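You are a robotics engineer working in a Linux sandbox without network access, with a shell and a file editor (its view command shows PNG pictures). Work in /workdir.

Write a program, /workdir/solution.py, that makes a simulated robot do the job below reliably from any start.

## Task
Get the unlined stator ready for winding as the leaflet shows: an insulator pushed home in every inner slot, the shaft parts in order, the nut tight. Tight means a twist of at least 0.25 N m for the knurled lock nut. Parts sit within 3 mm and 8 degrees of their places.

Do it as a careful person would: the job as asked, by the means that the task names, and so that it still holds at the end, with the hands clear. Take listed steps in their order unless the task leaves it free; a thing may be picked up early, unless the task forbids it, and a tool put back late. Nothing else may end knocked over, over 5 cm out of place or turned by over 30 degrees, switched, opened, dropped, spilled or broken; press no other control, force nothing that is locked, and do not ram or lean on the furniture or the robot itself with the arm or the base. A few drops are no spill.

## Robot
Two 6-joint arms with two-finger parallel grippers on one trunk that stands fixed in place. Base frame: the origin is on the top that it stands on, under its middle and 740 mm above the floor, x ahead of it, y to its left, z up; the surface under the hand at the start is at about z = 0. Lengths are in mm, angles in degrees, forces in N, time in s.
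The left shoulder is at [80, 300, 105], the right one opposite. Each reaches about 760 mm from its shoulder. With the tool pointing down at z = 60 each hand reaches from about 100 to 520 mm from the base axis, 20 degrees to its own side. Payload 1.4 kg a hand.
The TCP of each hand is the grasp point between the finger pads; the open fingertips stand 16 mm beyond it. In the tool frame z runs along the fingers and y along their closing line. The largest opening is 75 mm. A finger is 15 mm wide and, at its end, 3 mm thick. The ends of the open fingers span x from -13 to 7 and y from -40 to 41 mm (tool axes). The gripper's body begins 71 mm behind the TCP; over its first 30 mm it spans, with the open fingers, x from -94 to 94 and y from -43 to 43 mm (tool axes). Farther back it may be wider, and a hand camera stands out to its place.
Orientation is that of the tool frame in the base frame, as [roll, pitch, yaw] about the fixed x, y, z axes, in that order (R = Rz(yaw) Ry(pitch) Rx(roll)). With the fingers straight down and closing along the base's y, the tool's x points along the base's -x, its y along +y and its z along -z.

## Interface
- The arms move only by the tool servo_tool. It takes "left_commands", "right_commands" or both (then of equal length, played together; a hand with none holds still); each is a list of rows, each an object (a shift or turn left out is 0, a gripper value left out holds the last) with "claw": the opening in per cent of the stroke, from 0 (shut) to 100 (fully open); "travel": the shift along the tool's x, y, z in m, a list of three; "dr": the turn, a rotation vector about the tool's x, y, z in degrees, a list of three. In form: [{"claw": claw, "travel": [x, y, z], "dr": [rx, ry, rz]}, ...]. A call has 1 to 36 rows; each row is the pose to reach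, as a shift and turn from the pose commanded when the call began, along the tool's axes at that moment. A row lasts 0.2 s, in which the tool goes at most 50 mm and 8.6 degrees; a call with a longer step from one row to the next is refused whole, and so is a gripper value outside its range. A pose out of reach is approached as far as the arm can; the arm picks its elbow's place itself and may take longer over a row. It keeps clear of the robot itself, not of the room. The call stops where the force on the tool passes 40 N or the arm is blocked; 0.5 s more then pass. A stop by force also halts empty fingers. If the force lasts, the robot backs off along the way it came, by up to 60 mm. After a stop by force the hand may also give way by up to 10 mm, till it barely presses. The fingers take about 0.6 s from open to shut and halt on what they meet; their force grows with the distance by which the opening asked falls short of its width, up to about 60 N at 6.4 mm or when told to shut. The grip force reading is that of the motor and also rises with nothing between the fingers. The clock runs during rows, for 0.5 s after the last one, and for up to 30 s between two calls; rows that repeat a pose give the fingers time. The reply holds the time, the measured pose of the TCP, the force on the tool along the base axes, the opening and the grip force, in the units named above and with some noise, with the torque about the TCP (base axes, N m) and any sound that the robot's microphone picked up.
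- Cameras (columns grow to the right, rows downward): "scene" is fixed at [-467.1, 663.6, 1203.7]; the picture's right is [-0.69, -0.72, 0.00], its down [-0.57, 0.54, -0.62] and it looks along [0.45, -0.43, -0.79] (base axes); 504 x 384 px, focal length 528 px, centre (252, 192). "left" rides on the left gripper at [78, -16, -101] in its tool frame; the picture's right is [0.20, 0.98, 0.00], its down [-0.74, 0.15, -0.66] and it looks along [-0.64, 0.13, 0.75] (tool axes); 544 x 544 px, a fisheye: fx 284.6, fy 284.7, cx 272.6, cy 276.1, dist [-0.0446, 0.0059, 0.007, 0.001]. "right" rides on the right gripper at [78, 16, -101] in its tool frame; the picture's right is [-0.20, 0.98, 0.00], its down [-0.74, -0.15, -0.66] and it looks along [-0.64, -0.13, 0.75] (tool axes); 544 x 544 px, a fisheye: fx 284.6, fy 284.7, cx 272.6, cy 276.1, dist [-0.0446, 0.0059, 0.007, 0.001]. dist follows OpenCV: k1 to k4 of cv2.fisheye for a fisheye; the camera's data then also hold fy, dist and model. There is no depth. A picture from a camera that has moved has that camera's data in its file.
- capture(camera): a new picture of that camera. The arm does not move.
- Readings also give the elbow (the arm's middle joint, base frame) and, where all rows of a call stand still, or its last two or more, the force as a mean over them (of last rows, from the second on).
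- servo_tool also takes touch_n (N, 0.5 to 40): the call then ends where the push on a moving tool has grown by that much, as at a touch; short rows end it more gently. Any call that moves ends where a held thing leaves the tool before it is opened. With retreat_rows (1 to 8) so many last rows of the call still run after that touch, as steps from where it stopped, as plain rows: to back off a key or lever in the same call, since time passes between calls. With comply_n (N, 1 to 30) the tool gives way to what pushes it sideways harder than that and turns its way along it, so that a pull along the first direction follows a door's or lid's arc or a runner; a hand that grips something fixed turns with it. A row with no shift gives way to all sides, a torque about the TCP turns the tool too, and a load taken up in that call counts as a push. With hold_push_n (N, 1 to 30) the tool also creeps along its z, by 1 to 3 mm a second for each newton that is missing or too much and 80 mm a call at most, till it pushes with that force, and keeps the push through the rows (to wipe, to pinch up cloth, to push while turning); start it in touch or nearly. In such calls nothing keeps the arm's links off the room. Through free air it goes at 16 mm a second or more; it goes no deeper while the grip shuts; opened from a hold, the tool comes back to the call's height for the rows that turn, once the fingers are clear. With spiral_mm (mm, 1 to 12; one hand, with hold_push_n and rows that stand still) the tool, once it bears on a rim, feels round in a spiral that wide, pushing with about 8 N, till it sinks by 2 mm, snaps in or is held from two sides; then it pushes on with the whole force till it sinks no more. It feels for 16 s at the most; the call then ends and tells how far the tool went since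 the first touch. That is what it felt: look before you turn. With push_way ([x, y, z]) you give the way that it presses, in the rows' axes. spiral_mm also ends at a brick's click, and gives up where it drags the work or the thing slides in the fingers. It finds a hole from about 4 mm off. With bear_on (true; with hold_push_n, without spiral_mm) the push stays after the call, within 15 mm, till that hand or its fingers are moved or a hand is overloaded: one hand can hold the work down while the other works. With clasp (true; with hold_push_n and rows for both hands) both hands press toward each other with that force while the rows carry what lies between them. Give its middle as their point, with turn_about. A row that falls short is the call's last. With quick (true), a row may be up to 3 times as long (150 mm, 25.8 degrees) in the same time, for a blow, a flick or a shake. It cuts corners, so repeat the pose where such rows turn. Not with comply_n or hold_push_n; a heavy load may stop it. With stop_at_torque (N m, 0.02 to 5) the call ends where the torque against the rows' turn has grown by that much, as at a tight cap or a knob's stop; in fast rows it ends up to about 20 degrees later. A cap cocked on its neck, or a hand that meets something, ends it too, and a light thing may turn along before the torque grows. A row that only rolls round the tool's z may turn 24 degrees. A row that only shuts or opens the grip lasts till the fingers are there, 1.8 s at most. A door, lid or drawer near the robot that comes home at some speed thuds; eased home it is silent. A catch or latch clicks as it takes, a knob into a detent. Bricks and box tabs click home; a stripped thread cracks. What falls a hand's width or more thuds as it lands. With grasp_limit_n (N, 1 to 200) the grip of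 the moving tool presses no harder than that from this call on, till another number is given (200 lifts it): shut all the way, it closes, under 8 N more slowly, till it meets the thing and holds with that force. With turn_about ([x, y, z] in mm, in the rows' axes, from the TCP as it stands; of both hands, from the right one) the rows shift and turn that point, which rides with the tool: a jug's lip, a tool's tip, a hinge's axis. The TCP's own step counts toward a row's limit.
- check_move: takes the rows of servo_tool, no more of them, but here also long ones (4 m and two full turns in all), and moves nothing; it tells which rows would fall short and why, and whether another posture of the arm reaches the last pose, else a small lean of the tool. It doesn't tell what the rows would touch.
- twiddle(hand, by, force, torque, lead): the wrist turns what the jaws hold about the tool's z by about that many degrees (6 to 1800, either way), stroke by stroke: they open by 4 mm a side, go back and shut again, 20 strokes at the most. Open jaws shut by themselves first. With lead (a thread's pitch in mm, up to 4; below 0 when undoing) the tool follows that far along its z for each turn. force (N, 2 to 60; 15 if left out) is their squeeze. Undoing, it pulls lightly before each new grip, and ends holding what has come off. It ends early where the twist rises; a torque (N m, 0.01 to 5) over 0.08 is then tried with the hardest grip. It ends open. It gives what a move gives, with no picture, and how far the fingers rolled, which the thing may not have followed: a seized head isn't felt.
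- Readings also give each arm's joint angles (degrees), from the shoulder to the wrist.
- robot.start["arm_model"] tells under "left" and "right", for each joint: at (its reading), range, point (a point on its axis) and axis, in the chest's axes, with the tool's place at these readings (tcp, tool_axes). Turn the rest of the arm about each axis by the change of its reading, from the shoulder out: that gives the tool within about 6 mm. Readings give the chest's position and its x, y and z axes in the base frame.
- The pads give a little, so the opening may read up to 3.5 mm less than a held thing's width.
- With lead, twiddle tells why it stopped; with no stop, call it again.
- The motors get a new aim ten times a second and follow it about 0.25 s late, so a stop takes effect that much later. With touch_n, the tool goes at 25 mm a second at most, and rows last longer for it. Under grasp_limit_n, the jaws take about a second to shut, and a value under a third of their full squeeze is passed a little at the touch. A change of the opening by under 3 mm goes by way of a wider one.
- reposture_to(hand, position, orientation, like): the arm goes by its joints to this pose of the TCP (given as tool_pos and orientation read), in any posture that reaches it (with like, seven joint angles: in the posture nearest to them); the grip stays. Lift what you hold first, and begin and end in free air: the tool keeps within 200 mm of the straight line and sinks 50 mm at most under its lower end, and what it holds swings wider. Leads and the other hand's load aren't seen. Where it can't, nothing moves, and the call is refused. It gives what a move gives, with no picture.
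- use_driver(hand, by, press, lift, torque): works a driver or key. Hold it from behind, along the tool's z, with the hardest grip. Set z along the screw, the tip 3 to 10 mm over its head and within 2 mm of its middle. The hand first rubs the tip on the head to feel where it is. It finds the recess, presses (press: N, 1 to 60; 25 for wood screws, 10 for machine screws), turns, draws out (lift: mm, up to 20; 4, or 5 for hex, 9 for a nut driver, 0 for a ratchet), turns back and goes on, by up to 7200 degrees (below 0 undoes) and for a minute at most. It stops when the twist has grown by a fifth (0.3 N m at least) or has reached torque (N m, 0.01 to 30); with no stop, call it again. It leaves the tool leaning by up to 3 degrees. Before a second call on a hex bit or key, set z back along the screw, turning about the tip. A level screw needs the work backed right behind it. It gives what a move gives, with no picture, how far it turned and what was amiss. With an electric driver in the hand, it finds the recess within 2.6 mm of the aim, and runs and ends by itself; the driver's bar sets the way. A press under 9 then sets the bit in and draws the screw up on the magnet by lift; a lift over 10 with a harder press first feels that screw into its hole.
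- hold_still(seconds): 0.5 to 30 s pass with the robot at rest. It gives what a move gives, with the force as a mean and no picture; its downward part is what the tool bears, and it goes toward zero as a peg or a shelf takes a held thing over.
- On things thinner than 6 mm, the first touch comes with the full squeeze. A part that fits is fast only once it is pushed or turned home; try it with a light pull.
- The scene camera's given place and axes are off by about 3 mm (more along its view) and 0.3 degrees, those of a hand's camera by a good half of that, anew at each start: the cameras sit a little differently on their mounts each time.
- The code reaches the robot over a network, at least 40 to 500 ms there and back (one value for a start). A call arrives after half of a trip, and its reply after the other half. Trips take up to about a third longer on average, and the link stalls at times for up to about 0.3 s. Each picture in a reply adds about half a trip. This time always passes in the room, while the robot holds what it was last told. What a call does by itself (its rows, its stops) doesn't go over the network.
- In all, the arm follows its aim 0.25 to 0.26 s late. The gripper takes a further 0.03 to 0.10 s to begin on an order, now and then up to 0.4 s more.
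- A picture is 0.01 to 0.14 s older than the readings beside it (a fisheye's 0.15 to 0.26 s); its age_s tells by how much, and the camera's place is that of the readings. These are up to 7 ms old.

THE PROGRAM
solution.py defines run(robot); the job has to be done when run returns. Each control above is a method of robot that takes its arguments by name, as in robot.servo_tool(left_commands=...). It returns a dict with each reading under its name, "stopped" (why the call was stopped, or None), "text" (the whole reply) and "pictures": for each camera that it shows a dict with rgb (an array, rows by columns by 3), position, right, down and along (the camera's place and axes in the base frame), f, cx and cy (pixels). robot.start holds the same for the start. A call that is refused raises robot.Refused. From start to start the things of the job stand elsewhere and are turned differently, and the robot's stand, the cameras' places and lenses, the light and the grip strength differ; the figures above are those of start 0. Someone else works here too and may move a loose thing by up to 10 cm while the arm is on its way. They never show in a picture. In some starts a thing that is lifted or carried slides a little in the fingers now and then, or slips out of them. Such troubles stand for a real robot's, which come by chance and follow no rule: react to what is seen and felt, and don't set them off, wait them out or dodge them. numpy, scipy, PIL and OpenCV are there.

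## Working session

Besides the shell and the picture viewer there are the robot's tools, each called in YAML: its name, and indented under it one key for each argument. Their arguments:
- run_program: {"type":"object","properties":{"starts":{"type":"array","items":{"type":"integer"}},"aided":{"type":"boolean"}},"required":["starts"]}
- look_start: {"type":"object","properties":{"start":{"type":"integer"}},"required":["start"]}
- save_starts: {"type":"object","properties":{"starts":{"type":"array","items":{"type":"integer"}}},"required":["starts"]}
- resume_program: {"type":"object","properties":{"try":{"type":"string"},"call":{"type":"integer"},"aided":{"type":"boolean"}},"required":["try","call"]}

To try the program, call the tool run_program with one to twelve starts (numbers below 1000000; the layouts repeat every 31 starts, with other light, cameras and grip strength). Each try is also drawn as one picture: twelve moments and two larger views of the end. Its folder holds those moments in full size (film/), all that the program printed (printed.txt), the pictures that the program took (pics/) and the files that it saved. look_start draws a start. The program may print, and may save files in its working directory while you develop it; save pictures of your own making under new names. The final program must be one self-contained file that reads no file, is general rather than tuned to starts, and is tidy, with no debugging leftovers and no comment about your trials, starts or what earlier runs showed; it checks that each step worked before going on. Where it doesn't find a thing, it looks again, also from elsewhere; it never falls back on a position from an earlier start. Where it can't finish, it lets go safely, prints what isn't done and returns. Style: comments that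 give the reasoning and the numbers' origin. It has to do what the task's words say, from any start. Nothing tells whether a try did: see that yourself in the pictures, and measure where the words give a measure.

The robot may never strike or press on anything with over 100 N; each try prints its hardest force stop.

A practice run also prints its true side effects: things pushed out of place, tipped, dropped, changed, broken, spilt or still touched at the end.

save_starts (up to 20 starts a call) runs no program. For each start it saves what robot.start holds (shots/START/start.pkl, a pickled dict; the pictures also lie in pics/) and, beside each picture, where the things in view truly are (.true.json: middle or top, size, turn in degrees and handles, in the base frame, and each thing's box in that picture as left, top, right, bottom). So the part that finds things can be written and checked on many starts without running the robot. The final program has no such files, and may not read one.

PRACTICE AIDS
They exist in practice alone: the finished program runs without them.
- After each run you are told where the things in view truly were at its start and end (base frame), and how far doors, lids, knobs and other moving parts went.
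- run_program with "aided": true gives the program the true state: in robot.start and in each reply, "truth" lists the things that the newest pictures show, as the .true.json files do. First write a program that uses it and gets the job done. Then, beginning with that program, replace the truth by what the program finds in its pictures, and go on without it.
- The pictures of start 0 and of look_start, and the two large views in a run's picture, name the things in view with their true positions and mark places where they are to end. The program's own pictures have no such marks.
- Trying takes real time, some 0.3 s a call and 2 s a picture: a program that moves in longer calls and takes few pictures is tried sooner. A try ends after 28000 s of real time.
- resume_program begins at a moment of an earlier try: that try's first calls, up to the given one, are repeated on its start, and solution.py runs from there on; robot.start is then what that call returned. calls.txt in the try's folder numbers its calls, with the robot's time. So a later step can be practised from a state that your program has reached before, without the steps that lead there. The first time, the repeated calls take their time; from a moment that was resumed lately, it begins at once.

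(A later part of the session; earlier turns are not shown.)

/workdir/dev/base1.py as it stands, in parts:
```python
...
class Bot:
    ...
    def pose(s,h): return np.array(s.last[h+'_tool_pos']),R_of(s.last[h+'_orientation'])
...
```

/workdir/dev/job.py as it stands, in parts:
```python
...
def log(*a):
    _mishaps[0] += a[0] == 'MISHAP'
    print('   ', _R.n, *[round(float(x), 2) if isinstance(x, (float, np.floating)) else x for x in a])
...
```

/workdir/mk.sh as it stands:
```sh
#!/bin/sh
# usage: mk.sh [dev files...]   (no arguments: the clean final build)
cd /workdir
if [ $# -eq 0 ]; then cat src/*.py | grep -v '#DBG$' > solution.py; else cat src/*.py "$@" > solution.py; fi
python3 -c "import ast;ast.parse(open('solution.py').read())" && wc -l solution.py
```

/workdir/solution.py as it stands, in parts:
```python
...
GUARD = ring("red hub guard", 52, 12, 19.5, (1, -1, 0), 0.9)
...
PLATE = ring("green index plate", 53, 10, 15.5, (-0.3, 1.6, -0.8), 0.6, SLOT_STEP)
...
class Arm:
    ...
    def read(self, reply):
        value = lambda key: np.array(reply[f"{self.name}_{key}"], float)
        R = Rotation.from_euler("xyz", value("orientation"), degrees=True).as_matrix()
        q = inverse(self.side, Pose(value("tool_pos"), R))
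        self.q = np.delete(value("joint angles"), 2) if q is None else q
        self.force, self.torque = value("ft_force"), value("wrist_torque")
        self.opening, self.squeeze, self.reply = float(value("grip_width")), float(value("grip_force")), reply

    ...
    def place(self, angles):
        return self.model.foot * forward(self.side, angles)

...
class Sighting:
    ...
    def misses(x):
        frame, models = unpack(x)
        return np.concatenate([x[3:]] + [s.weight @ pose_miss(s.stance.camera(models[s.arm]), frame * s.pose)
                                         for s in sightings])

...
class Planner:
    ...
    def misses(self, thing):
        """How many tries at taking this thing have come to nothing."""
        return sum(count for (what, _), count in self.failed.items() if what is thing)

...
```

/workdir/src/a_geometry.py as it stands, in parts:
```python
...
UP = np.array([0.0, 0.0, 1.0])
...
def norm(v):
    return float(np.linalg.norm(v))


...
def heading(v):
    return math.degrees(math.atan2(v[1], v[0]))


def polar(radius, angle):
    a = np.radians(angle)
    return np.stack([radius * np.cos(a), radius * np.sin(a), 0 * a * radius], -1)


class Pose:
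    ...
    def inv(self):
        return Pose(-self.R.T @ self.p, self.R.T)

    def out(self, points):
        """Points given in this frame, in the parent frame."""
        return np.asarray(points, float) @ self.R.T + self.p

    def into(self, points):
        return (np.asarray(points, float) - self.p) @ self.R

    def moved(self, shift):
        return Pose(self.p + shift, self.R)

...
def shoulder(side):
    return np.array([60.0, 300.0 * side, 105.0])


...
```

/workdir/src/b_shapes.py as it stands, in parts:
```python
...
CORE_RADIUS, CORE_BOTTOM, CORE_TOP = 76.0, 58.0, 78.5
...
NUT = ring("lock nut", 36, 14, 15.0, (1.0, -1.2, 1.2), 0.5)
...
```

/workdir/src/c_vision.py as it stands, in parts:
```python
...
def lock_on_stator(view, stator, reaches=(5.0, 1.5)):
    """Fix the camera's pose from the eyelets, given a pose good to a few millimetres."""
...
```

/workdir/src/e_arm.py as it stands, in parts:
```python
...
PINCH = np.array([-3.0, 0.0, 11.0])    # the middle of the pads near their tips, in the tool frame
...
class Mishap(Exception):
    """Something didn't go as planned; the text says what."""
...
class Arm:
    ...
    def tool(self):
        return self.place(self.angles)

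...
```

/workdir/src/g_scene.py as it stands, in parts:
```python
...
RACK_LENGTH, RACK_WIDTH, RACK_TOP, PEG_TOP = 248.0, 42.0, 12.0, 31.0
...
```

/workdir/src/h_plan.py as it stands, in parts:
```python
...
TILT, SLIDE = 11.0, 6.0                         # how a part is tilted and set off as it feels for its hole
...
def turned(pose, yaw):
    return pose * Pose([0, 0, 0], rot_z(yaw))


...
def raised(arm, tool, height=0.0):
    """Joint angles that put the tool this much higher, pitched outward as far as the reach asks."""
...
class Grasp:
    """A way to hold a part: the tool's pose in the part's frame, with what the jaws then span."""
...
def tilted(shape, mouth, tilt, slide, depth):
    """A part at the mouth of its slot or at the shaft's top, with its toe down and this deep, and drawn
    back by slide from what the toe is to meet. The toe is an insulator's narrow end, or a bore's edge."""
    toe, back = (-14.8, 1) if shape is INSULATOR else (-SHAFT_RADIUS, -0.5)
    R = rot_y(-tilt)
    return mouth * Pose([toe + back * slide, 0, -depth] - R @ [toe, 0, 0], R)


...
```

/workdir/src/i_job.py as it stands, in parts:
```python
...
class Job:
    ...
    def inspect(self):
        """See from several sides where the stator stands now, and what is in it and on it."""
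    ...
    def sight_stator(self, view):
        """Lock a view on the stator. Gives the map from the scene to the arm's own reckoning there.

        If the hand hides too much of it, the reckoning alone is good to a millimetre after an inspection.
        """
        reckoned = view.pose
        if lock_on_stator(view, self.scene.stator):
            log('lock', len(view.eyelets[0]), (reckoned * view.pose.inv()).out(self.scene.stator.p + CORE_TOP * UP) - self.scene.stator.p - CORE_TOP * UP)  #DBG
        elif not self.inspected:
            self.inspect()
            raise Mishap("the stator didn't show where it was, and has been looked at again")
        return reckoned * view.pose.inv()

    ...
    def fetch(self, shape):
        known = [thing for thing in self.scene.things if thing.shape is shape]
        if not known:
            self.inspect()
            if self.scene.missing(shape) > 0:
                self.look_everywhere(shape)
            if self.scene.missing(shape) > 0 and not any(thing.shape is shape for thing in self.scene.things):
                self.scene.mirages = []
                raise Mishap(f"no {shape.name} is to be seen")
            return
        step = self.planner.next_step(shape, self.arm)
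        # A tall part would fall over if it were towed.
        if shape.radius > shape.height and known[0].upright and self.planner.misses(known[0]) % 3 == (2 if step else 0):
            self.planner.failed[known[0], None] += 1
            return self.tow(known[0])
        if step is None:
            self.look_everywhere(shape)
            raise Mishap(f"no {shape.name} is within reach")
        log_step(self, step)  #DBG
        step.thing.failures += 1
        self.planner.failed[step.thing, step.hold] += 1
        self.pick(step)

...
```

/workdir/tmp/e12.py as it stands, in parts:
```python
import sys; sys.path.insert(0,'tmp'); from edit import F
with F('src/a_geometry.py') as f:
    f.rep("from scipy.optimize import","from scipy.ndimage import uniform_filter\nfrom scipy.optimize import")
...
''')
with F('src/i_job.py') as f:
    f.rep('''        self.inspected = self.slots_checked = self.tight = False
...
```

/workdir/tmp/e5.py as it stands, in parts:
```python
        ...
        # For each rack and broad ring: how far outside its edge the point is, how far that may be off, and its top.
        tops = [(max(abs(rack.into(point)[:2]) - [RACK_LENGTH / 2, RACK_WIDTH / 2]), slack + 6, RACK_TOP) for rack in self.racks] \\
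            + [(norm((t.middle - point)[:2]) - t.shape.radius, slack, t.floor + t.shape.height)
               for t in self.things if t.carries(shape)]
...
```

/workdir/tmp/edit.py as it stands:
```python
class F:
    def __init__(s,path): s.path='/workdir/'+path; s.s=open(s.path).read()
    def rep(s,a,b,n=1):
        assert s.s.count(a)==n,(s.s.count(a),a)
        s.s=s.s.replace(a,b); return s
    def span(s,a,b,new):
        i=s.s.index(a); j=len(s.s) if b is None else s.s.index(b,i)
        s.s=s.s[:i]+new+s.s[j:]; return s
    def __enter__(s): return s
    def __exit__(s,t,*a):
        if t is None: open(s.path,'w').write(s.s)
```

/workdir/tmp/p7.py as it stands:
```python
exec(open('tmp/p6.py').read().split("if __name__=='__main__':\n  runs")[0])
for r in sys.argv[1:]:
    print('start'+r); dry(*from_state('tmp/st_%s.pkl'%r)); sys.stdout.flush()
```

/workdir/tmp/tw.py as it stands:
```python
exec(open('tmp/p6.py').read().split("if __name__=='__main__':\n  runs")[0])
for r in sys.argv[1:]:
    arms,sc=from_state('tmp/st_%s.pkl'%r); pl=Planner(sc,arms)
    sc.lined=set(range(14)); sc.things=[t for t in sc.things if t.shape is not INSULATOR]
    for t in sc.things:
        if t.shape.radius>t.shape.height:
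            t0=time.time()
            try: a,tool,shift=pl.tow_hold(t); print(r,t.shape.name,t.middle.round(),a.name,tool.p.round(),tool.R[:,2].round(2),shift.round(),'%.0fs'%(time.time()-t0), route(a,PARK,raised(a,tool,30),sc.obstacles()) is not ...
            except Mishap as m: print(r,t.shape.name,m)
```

```bash
cd /workdir; export OMP_NUM_THREADS=1; python3 - <<'E'
import sys; sys.path.insert(0,'tmp')
from edit import F
with F('src/i_job.py') as f:
    f.rep("""        # A tall part would fall over if it were towed.
        if shape.radius > shape.height and known[0].upright and self.planner.misses(known[0]) % 3 == (2 if step else 0):
""","""        # The two broad rings need the most room for the jaws, and they are too flat to fall over when towed.
        if shape in (GUARD, PLATE) and known[0].upright and self.planner.misses(known[0]) % 3 == (2 if step else 0):
""")
s=open('src/a_geometry.py').read()
if not s.startswith('"""'):
    open('src/a_geometry.py','w').write('''"""Get a stator ready for winding: line its 14 inner slots, stack the shaft parts in order, tighten the nut.

The arms' readings are degrees out, so the hand cameras first survey the bench, and the circle of
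eyelets on the stator serves as the target against which each arm is calibrated. Every part is then
found by its outline, looked at again before it is taken and once it is held, and felt into its place.
The joints are soft, so a known lead of the command over the arm gives a known, small force.
"""

'''+s)
E
./mk.sh; grep -nE "\blog\(|spy\(|checkpoint|log_step|DBG" solution.py | grep -v "np.log" ; python3 - <<'E'
import ast,builtins
t=ast.parse(open('/workdir/solution.py').read())
names=[n.id for n in ast.walk(t) if isinstance(n,ast.Name) and isinstance(n.ctx,ast.Load)]+[n.attr for n in ast.walk(t) if isinstance(n,ast.Attribute) and isinstance(n.ctx,ast.Load)]
S=set(names)
stored={n.id for n in ast.walk(t) if isinstance(n,ast.Name) and isinstance(n.ctx,ast.Store)}|{n.name for n in ast.walk(t) if isinstance(n,(ast.FunctionDef,ast.ClassDef))}|{a.arg for n in ast.walk(t) if isinstance(n,ast.arguments) for a in n.args+n.kwonlyargs+[x for x in (n.vararg,n.kwarg) if x]}|{(a.asname or a.name) for n in ast.walk(t) if isinstance(n,(ast.Import,ast.ImportFrom)) for a in n.names}|{n.name for n in ast.walk(t) if isinstance(n,ast.ExceptHandler)}
print('undefined',{n.id for n in ast.walk(t) if isinstance(n,ast.Name) and isinstance(n.ctx,ast.Load)}-stored-set(dir(builtins)))
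print('unused',stored-S)
print('attrs unused',{n.attr for n in ast.walk(t) if isinstance(n,ast.Attribute) and isinstance(n.ctx,ast.Store)}-S)
for fn in ast.walk(t):
    if isinstance(fn,ast.FunctionDef):
        st={n.id for n in ast.walk(fn) if isinstance(n,ast.Name) and isinstance(n.ctx,ast.Store)}|{a.arg for a in fn.args.args}
        ld={n.id for n in ast.walk(fn) if isinstance(n,ast.Name) and isinstance(n.ctx,ast.Load)}
        if st-ld-{'_','self'}: print(fn.name,st-ld-{'_','self'})
E
python3 -c "import solution"
```

```text
Traceback (most recent call last):
  File "<string>", line 1, in <module>
    import ast;ast.parse(open('solution.py').read())
               ~~~~~~~~~^^^^^^^^^^^^^^^^^^^^^^^^^^^^
    return compile(source, filename, mode, flags,
                   _feature_version=feature_version, optimize=optimize)
  File "<unknown>", line 2075
    elif not self.inspected:
    ^^^^
IndentationError: expected an indented block after 'if' statement on line 2074
Traceback (most recent call last):
  File "<stdin>", line 2, in <module>
IndentationError: expected an indented block after 'if' statement on line 2074
Traceback (most recent call last):
  File "<string>", line 1, in <module>
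    import solution
  File "/workdir/solution.py", line 2075
    elif not self.inspected:
    ^^^^
IndentationError: expected an indented block after 'if' statement on line 2074
```

```bash
cd /workdir; export OMP_NUM_THREADS=1; python3 - <<'E'
import sys; sys.path.insert(0,'tmp')
from edit import F
with F('src/i_job.py') as f:
    f.span("""        if lock_on_stator(view, self.scene.stator):
            log('lock',""","""        return reckoned * view.pose.inv()""","""        if not lock_on_stator(view, self.scene.stator) and not self.inspected:
            self.inspect()
            raise Mishap("the stator didn't show where it was, and has been looked at again")
        log('lock', view.eyelets and len(view.eyelets[0]), (reckoned * view.pose.inv()).out(self.scene.stator.p + CORE_TOP * UP) - self.scene.stator.p - CORE_TOP * UP)  #DBG
""")
E
cat tmp/edit.py; grep -n -A14 "def sight_stator" src/i_job.py; grep -h "#DBG" src/*.py | cut -c1-110
```

```text
class F:
    def __init__(s,path): s.path='/workdir/'+path; s.s=open(s.path).read()
    def rep(s,a,b,n=1):
        assert s.s.count(a)==n,(s.s.count(a),a)
        s.s=s.s.replace(a,b); return s
    def span(s,a,b,new):
        i=s.s.index(a); j=len(s.s) if b is None else s.s.index(b,i)
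        s.s=s.s[:i]+new+s.s[j:]; return s
    def __enter__(s): return s
    def __exit__(s,t,*a):
        if t is None: open(s.path,'w').write(s.s)
170:    def sight_stator(self, view):
171-        """Lock a view on the stator. Gives the map from the scene to the arm's own reckoning there.
172-
173-        If the hand hides too much of it, the reckoning alone is good to a millimetre after an inspection.
174-        """
175-        reckoned = view.pose
176-        if not lock_on_stator(view, self.scene.stator) and not self.inspected:
177-            self.inspect()
178-            raise Mishap("the stator didn't show where it was, and has been looked at again")
179-        log('lock', view.eyelets and len(view.eyelets[0]), (reckoned * view.pose.inv()).out(self.scene.stator.p + CORE_TOP * UP) - self.scene.stator.p - CORE_TOP * UP)  #DBG
180-        return reckoned * view.pose.inv()
181-
182-    def hover(self, tool):
183-        """Come down beside the shaft, having seen from above it that the stator is still there. Gives the view."""
184-        self.go(raised(self.arm, tool, 45), 1)
    log('in hand', match, pose_miss(part.inv() * seen, Pose([0, 0, 0])))  #DBG
                    log('barred', self.name, self.barred[-1], forward(self.side, self.barred[-1]).p)  #DBG
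            log('settle', norm(off), miss, self.trim)  #DBG
            log('peak', peak, promise.max())  #DBG
        log('match', match)  #DBG
        log('cuffs', np.array(cuffs).T * [[10], [1]])  #DBG
            log('stray?', match, pose.out(INSULATOR.middle), pose.R[2, 2])  #DBG
            log('on the shaft?', shape.name, match, rise)  #DBG
                thing.match = match  #DBG
        log('sightings', [sightings[arm] for arm in self.arms], 'stator', self.scene.stator.p)  #DBG
            log('found', found.shape.name, found.middle, found.pose.R[2, 2], found.floor, found.match)  #DBG
        log('inspect', len(views), np.array(places) - [*scene.stator.p[:2], yaw])  #DBG
        for view in views: spy(view, NUT, scene.seat(GUARD), 'inspect')  #DBG
        log('lock', view.eyelets and len(view.eyelets[0]), (reckoned * view.pose.inv()).out(self.scene.stator.
        spy(view, shape, tool * step.tool.inv(), 'prior')  #DBG
        spy(view, shape, part, 'hand')  #DBG
            log('notches', turn, clarity)  #DBG
        spy(view, shape, thing.pose, 'pick')  #DBG
        log('close look', seen, pose_miss(thing.pose, before))  #DBG
        log('width', arm.opening, grasp.width)  #DBG
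        log('tow', arm.name, tool.p, tool.R[:, 2], shift)  #DBG
        log('towed', pose_miss(arm.tool, tools[-1]))  #DBG
        log('put down', pose_miss(arm.tool, tool))  #DBG
        log('upright', pose_miss(mouth.inv() * part, Pose([0, 0, 0])))  #DBG
                log('wiggled', slot.p[2] - part.p[2])  #DBG
                log('down', pose_miss(slot.inv() * part, Pose([0, 0, 0])))  #DBG
        log('pushed', pose_miss(slot.inv() * arm.tool, slot.inv() * home)[:3], math.degrees(math.acos(min(1, -
            log('lower', aim, pose_miss(top.inv() * part, Pose([0, 0, 0])))  #DBG
                log('stir', pose_miss(top.inv() * part, Pose([0, 0, 0])))  #DBG
            log('notches at seat', turn, clarity)  #DBG
        log('nut started', sweep, low - top.p[2], 'lifted', lifted)  #DBG
                log('wind', at, seated, twist, friction, arm.tool.p - tools[at].p, arm.opening)  #DBG
        log('nut height', match, rise)  #DBG
        log_step(self, step)  #DBG
        if self.held is None: checkpoint(self)  #DBG
                log('MISHAP', mishap)  #DBG
```

```bash
cd /workdir; export OMP_NUM_THREADS=1; ./mk.sh; cat > tmp/lint.py <<'E'
import ast,builtins
src=open('/workdir/solution.py').read(); t=ast.parse(src)
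names=[n.id for n in ast.walk(t) if isinstance(n,ast.Name) and isinstance(n.ctx,ast.Load)]+[n.attr for n in ast.walk(t) if isinstance(n,ast.Attribute) and isinstance(n.ctx,ast.Load)]
S=set(names)
stored={n.id for n in ast.walk(t) if isinstance(n,ast.Name) and isinstance(n.ctx,ast.Store)}|{n.name for n in ast.walk(t) if isinstance(n,(ast.FunctionDef,ast.ClassDef))}|{a.arg for n in ast.walk(t) if isinstance(n,ast.arguments) for a in n.args+n.kwonlyargs+[x for x in (n.vararg,n.kwarg) if x]}|{(a.asname or a.name) for n in ast.walk(t) if isinstance(n,(ast.Import,ast.ImportFrom)) for a in n.names}|{n.name for n in ast.walk(t) if isinstance(n,ast.ExceptHandler)}
print('undefined',{n.id for n in ast.walk(t) if isinstance(n,ast.Name) and isinstance(n.ctx,ast.Load)}-stored-set(dir(builtins)))
print('unused',stored-S)
print('attrs unused',{n.attr for n in ast.walk(t) if isinstance(n,ast.Attribute) and isinstance(n.ctx,ast.Store)}-S)
for fn in ast.walk(t):
    if isinstance(fn,ast.FunctionDef):
        st={n.id for n in ast.walk(fn) if isinstance(n,ast.Name) and isinstance(n.ctx,ast.Store)}|{a.arg for a in fn.args.args}
        ld={n.id for n in ast.walk(fn) if isinstance(n,ast.Name) and isinstance(n.ctx,ast.Load)}
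        if st-ld-{'_','self'}: print(fn.name,st-ld-{'_','self'})
print('long lines',[(i+1,len(l)) for i,l in enumerate(src.split('\n')) if len(l)>132])
E
python3 tmp/lint.py; grep -nE "\blog\(|spy\(|checkpoint|log_step|DBG" solution.py | grep -v "np.log"; python3 -c "import solution"; rm -rf __pycache__
```

```text
2547 solution.py
undefined set()
unused {'run', '_', None, '__mul__'}
attrs unused {'force'}
long lines [(1189, 133), (1227, 135), (1495, 133), (1496, 133), (1571, 136), (1724, 139), (1738, 142), (1870, 133), (2239, 141)]
```

```bash
cd /workdir; awk 'length>130 {print FILENAME":"FNR": "$0}' src/*.py | grep -v '#DBG$'; grep -n "\.force" src/*.py dev/*.py | head
```

```text
src/g_scene.py:226:             score = np.where((room > without.shape.radius + 18) & (abs(reach - 290) < 160), worth - 0.25 * abs(reach - 290), -np.inf)
src/g_scene.py:264:         red, green, blue = np.moveaxis(np.where(count > 0, np.take_along_axis(layers, count[None] // 2 % len(layers), 0)[0], 0), -1, 0)
src/g_scene.py:296:         tops = [(max(abs(rack.into(point)[:2]) - [RACK_LENGTH / 2, RACK_WIDTH / 2]), slack + 6, RACK_TOP) for rack in self.racks] \
src/h_plan.py:93:         asides = polar(1.0, heading(tool.p - shoulder(arm.side)) + np.array([0, 60, 300, 120, 240, 180, 30, 330, 90, 270, 150, 210]))
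src/h_plan.py:94:         for first, slant in [(0 * UP, 0 * UP)] + [(0 * UP, 30 * way) for way in asides[:6]] + [(60 * way, 0 * UP) for way in asides]:
src/h_plan.py:96:                 + [raised(arm, tool.moved(first + (i + 0.5) * slant), (level - tool.p[2]) * (i + 1) / count) for i in range(count)]
src/h_plan.py:169:             found.append(Grasp(shape, rest, cuff + turn, lean, shape.middle, 0.5 + 0.02 * abs(lean) + turn % 180 / 180, tip_height=1.5))
src/h_plan.py:322:         for (rank, shift), arm, yaw, lean in itertools.product(enumerate(shifts[:3]), self.arms, range(0, 360, 15), (0, 12, 24, -12, -24)):
src/h_plan.py:336:             parts = [top.moved(20 * UP), top.moved(-8 * UP), turned(seat, turn)] + [tilted(shape, top, TILT, SLIDE, -12)] * (shape is not NUT)
src/h_plan.py:468:                 alike = [norm(tool.out(PINCH) - old.out(PINCH)) < 4 and abs(tool.R[:, 1] @ old.R[:, 1]) > 0.93 for old in self.tried]
src/i_job.py:352:                 wiggle = [(turned(mouth * toe, yaw) * toe.inv()).moved(-5.5 * UP) for yaw in swing * np.sin(np.linspace(0, 2 * math.pi, 13))]
src/e_arm.py:84:        self.force, self.torque = value("ft_force"), value("wrist_torque")
dev/common.py:16:    print(tag, 't', arm.reply['time'], 'p', t.p, *(('err', t.p - goal.p, to_rotvec(t.R @ goal.R.T)) if goal else ()), 'F', arm.force, 'w', arm.opening, 'c-q', arm.command - arm.q, arm.reply['stopped'] or '')
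dev/exp8.py:30:        pressed(L, [tilted(slot, 0, 0, d)], G, [-f * UP], trim); print(d, f, rel(), L.force); brief(L)
```

```bash
cd /workdir; export OMP_NUM_THREADS=1; python3 - <<'E'
import sys; sys.path.insert(0,'tmp')
from edit import F
with F('src/e_arm.py') as f:
    f.rep("""        self.force, self.torque = value("ft_force"), value("wrist_torque")
        self.opening, self.squeeze, self.reply = float(value("grip_width")), float(value("grip_force")), reply
""","""        self.opening, self.squeeze = float(value("grip_width")), float(value("grip_force"))
        self.torque, self.reply = value("wrist_torque"), reply
""")
with F('src/g_scene.py') as f:
    f.rep("""            score = np.where((room > without.shape.radius + 18) & (abs(reach - 290) < 160), worth - 0.25 * abs(reach - 290), -np.inf)
""","""            off = abs(reach - 290)
            score = np.where((room > without.shape.radius + 18) & (off < 160), worth - 0.25 * off, -np.inf)
""")
    f.rep("""        red, green, blue = np.moveaxis(np.where(count > 0, np.take_along_axis(layers, count[None] // 2 % len(layers), 0)[0], 0), -1, 0)
""","""        median = np.take_along_axis(layers, count[None] // 2 % len(layers), 0)[0]
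        red, green, blue = np.moveaxis(np.where(count > 0, median, 0), -1, 0)
""")
    f.rep("""        tops = [(max(abs(rack.into(point)[:2]) - [RACK_LENGTH / 2, RACK_WIDTH / 2]), slack + 6, RACK_TOP) for rack in self.racks] \\
""","""        tops = [(max(abs(rack.into(point)[:2]) - [RACK_LENGTH / 2, RACK_WIDTH / 2]), slack + 6, RACK_TOP)
                for rack in self.racks] \\
""")
with F('src/h_plan.py') as f:
    f.rep("""        asides = polar(1.0, heading(tool.p - shoulder(arm.side)) + np.array([0, 60, 300, 120, 240, 180, 30, 330, 90, 270, 150, 210]))
        for first, slant in [(0 * UP, 0 * UP)] + [(0 * UP, 30 * way) for way in asides[:6]] + [(60 * way, 0 * UP) for way in asides]:
            steps = [raised(arm, tool.moved(first * part)) for part in (0.5, 1) if first.any() and count > 0] \\
                + [raised(arm, tool.moved(first + (i + 0.5) * slant), (level - tool.p[2]) * (i + 1) / count) for i in range(count)]
""","""        out, still = heading(tool.p - shoulder(arm.side)), np.zeros(3)
        asides = polar(1.0, out + np.array([0, 60, 300, 120, 240, 180, 30, 330, 90, 270, 150, 210]))
        for first, slant in [(still, still)] + [(still, 30 * way) for way in asides[:6]] + [(60 * way, still) for way in asides]:
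            steps = [raised(arm, tool.moved(first * part)) for part in (0.5, 1) if first.any() and count > 0] \\
                + [raised(arm, tool.moved(first + (i + 0.5) * slant), (level - tool.p[2]) * (i + 1) / count)
                   for i in range(count)]
""")
    f.rep("""            found.append(Grasp(shape, rest, cuff + turn, lean, shape.middle, 0.5 + 0.02 * abs(lean) + turn % 180 / 180, tip_height=1.5))
""","""            cost = 0.5 + 0.02 * abs(lean) + turn % 180 / 180
            found.append(Grasp(shape, rest, cuff + turn, lean, shape.middle, cost, tip_height=1.5))
""")
    f.rep("""        for (rank, shift), arm, yaw, lean in itertools.product(enumerate(shifts[:3]), self.arms, range(0, 360, 15), (0, 12, 24, -12, -24)):
""","""        ways = itertools.product(enumerate(shifts[:3]), self.arms, range(0, 360, 15), (0, 12, 24, -12, -24))
        for (rank, shift), arm, yaw, lean in ways:
""")
    f.rep("""            parts = [top.moved(20 * UP), top.moved(-8 * UP), turned(seat, turn)] + [tilted(shape, top, TILT, SLIDE, -12)] * (shape is not NUT)
""","""            parts = [top.moved(20 * UP), top.moved(-8 * UP), turned(seat, turn)] \\
                + [tilted(shape, top, TILT, SLIDE, -12)] * (shape is not NUT)
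""")
    f.rep("""                alike = [norm(tool.out(PINCH) - old.out(PINCH)) < 4 and abs(tool.R[:, 1] @ old.R[:, 1]) > 0.93 for old in self.tried]
""","""                alike = [norm(tool.out(PINCH) - old.out(PINCH)) < 4 and abs(tool.R[:, 1] @ old.R[:, 1]) > 0.93
                         for old in self.tried]
""")
with F('src/i_job.py') as f:
    f.rep("""                wiggle = [(turned(mouth * toe, yaw) * toe.inv()).moved(-5.5 * UP) for yaw in swing * np.sin(np.linspace(0, 2 * math.pi, 13))]
""","""                yaws = swing * np.sin(np.linspace(0, 2 * math.pi, 13))
                wiggle = [(turned(mouth * toe, yaw) * toe.inv()).moved(-5.5 * UP) for yaw in yaws]
""")
E
./mk.sh dev/hooks.py dev/job.py dev/r3.py; cat dev/off.py | head -30; (python3 tmp/p7.py 59 | cut -c1-700) & python3 tmp/tw.py 59; wait; head -30 tmp/sv2.py
```

```text
2690 solution.py
import glob, time, sys, os
for f in sorted(glob.glob('/workdir/src/*.py')) + ['/workdir/dev/load.py']: exec(compile(open(f).read(), f, 'exec'))
class FakeRobot:
    class Refused(Exception): pass
def rebuild(run, cal=True):
    L = load(run); rb = FakeRobot(); rb.start = L[0]['reply']
    arms = [Arm(rb, 'left'), Arm(rb, 'right')]; by = {a.name: a for a in arms}
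    views = []; truth = {}
    for i, e in enumerate(L):
        for t in e.get('reply', {}).get('truth', []): truth[(t['name'], tuple(t['centre']))] = t
        if e['call'] == 'note' and 'stance' in e:
            n, q, way = e['stance']; a = by[n]
            v = View(L[i - 1]['reply']['pictures'][n], a, Stance(a.side, q, way)); v.truth = L[i - 1]['reply'].get('truth'); views.append(v)
    f = run + '/cal2.pkl'
    if not os.path.exists(f):
        stator = None; S = []
        for v in views:
            st = search_stator(v, stator)
            if st is not None: stator = st; S.append(Sighting(v, stator))
        stator = calibrate(arms, stator, S)
        pickle.dump(([a.model.errors for a in arms], stator.p, stator.R), open(f, 'wb'))
    E, p, R = pickle.load(open(f, 'rb'))
    for a, e in zip(arms, E): a.model = ArmModel(a.side, e)
    for v in views: v.pose = v.stance.camera(v.arm.model)
    return arms, Pose(p, R), views, list(truth.values())
RUNS = sorted(glob.glob('/workdir/runs/015_start*'), key=lambda r: int(r.split('start')[1]))
KIND = {'slot i': INSULATOR, 'red hu': GUARD, 'brass ': SPACER, 'green ': PLATE, 'black ': COLLAR, 'knurle': NUT}
def kind(t): return KIND.get(t['name'][:6]) if t.get('size',[99]*3)[2] < 50 else None
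def overlay(v, shape, pose, half=40, k=3, color=(255, 0, 255), base=None):
    u = np.round(v.pixels(pose.out(shape.middle))) if base is None else base
59 red hub guard [ 47. 164.   6.] left [ 40. 164.  27.] [ 0.41 -0.   -0.91] [ -8. -44.   0.] 1s True
59 green index plate [ 327. -331.    5.] right [ 327. -331.   24.] [ 0.  0. -1.] [ 8. 44.  0.] 1s True
59 lock nut [ 403. -404.    7.] right [ 403. -404.   28.] [ 0.  0. -1.] [ 34. -29.   0.] 1s True
start59
  22s 20 iL0/-12>s2 c0.4 | iL0/-12>s7 c0.4 | iL-13/-12>s8 c0.7 | iL0/8>s9 c0.0 push61 | iR0/0>s5 c0.2 | iR0/0>s12 c0.2 | iR0/5>s13 c0.1 | iR0/-12>s11 c0.4 | iR13/0>s4 c0.9 push32 | iR180/11>s6 c0.1 push60 | iR0/11>s0 c1.0 | iR90/-33>s3 c1.3 push30 | iR-90/-33>s1 c1.3 push30 | iL0/8>s10 c0.0 | rL0/4>bench(128,-112,up) c1.6 NOROUTE2 | rL0/28>shaft[5] c0.3 | bR0/28>shaft[5] c0.3 | gR0/20>shaft[5] c0.2 | bR0/28>shaft[5] c0.3 | lR0/20>shaft[5] c0.2
exec(open('tmp/sv.py').read().split("if __name__")[0])
def build(run):
    arms,views,truth=survey_views(run)
    f=run+'/cal3.pkl'
    if not os.path.exists(f):
        st=learn(arms,None,views[:26]); st=learn(arms,st,views)
        pickle.dump(([a.model.errors for a in arms],st.p,st.R,[sum(v.sighting is not None and v.arm is a for v in views) for a in arms]),open(f,'wb'))
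    E,p,R,c=pickle.load(open(f,'rb'))
    for a,e in zip(arms,E): a.model=ArmModel(a.side,e)
    for v in views: v.pose=v.stance.camera(v.arm.model)
    arms=[a for a,n in zip(arms,c) if n>=4]; views=[v for v in views if v.arm in arms]
    sc=Scene(Pose(p,R)); sc.map_bench(views); sc.search(views)
    return arms,sc,views,truth
def save_state(path,arms,sc):
    P=lambda p:(p.p,p.R)
    pickle.dump(dict(arms={a.name:(a.model.errors,) for a in arms},stator=P(sc.stator),things=[(_ALL.index(t.shape),P(t.pose),t.floor,0) for t in sc.things],lined=set(),stack=[],clear=np.packbits(sc.clear),behind=np.packbits(sc.behind),racks=[P(r) for r in sc.racks],boards=sc.boards),open(path,'wb'))
if __name__=='__main__':
  for run in sorted(glob.glob('runs/'+sys.argv[1]))[int(sys.argv[2])::2]:
    t0=time.time(); arms,sc,views,truth=build(run); truth=[t for t in truth if kind(t)]
    save_state('tmp/st_%s.pkl'%run.split('start')[1],arms,sc)
    out=[]
    for th in sc.things:
        c=[t for t in truth if kind(t) is th.shape]; t=min(c,key=lambda t:norm(t['centre']-th.middle),default=None)
        d=None if t is None else (th.middle-t['centre'])
        if d is not None and (norm(d[:2])>3.5 or abs(d[2])>1.6): out.append((th.shape.name[:5],th.middle.round().tolist(),round(float(th.match),2),None if d is None else d.round().tolist()))
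    print(run[-11:],len(arms),'%.0fs'%(time.time()-t0),'missing',[(s.name,sc.missing(s)) for s in _ALL if sc.missing(s)],'minmatch %.2f'%min(t.match for t in sc.things),out,flush=True)
```

```bash
cd /workdir; export OMP_NUM_THREADS=1; (timeout 200 python3 tmp/sv2.py '030_start71' 0 | cut -c1-400) & timeout 200 python3 tmp/sv2.py '030_start83' 0 | cut -c1-400; wait; ./mk.sh; python3 tmp/lint.py; cp -r src src_bak7; cp solution.py tmp/solution_B.py
```

```text
030_start83 2 22s missing [] minmatch 0.64 []
030_start71 2 26s missing [] minmatch 0.74 []
2557 solution.py
undefined set()
unused {None, '__mul__', '_', 'run'}
attrs unused set()
long lines []
```

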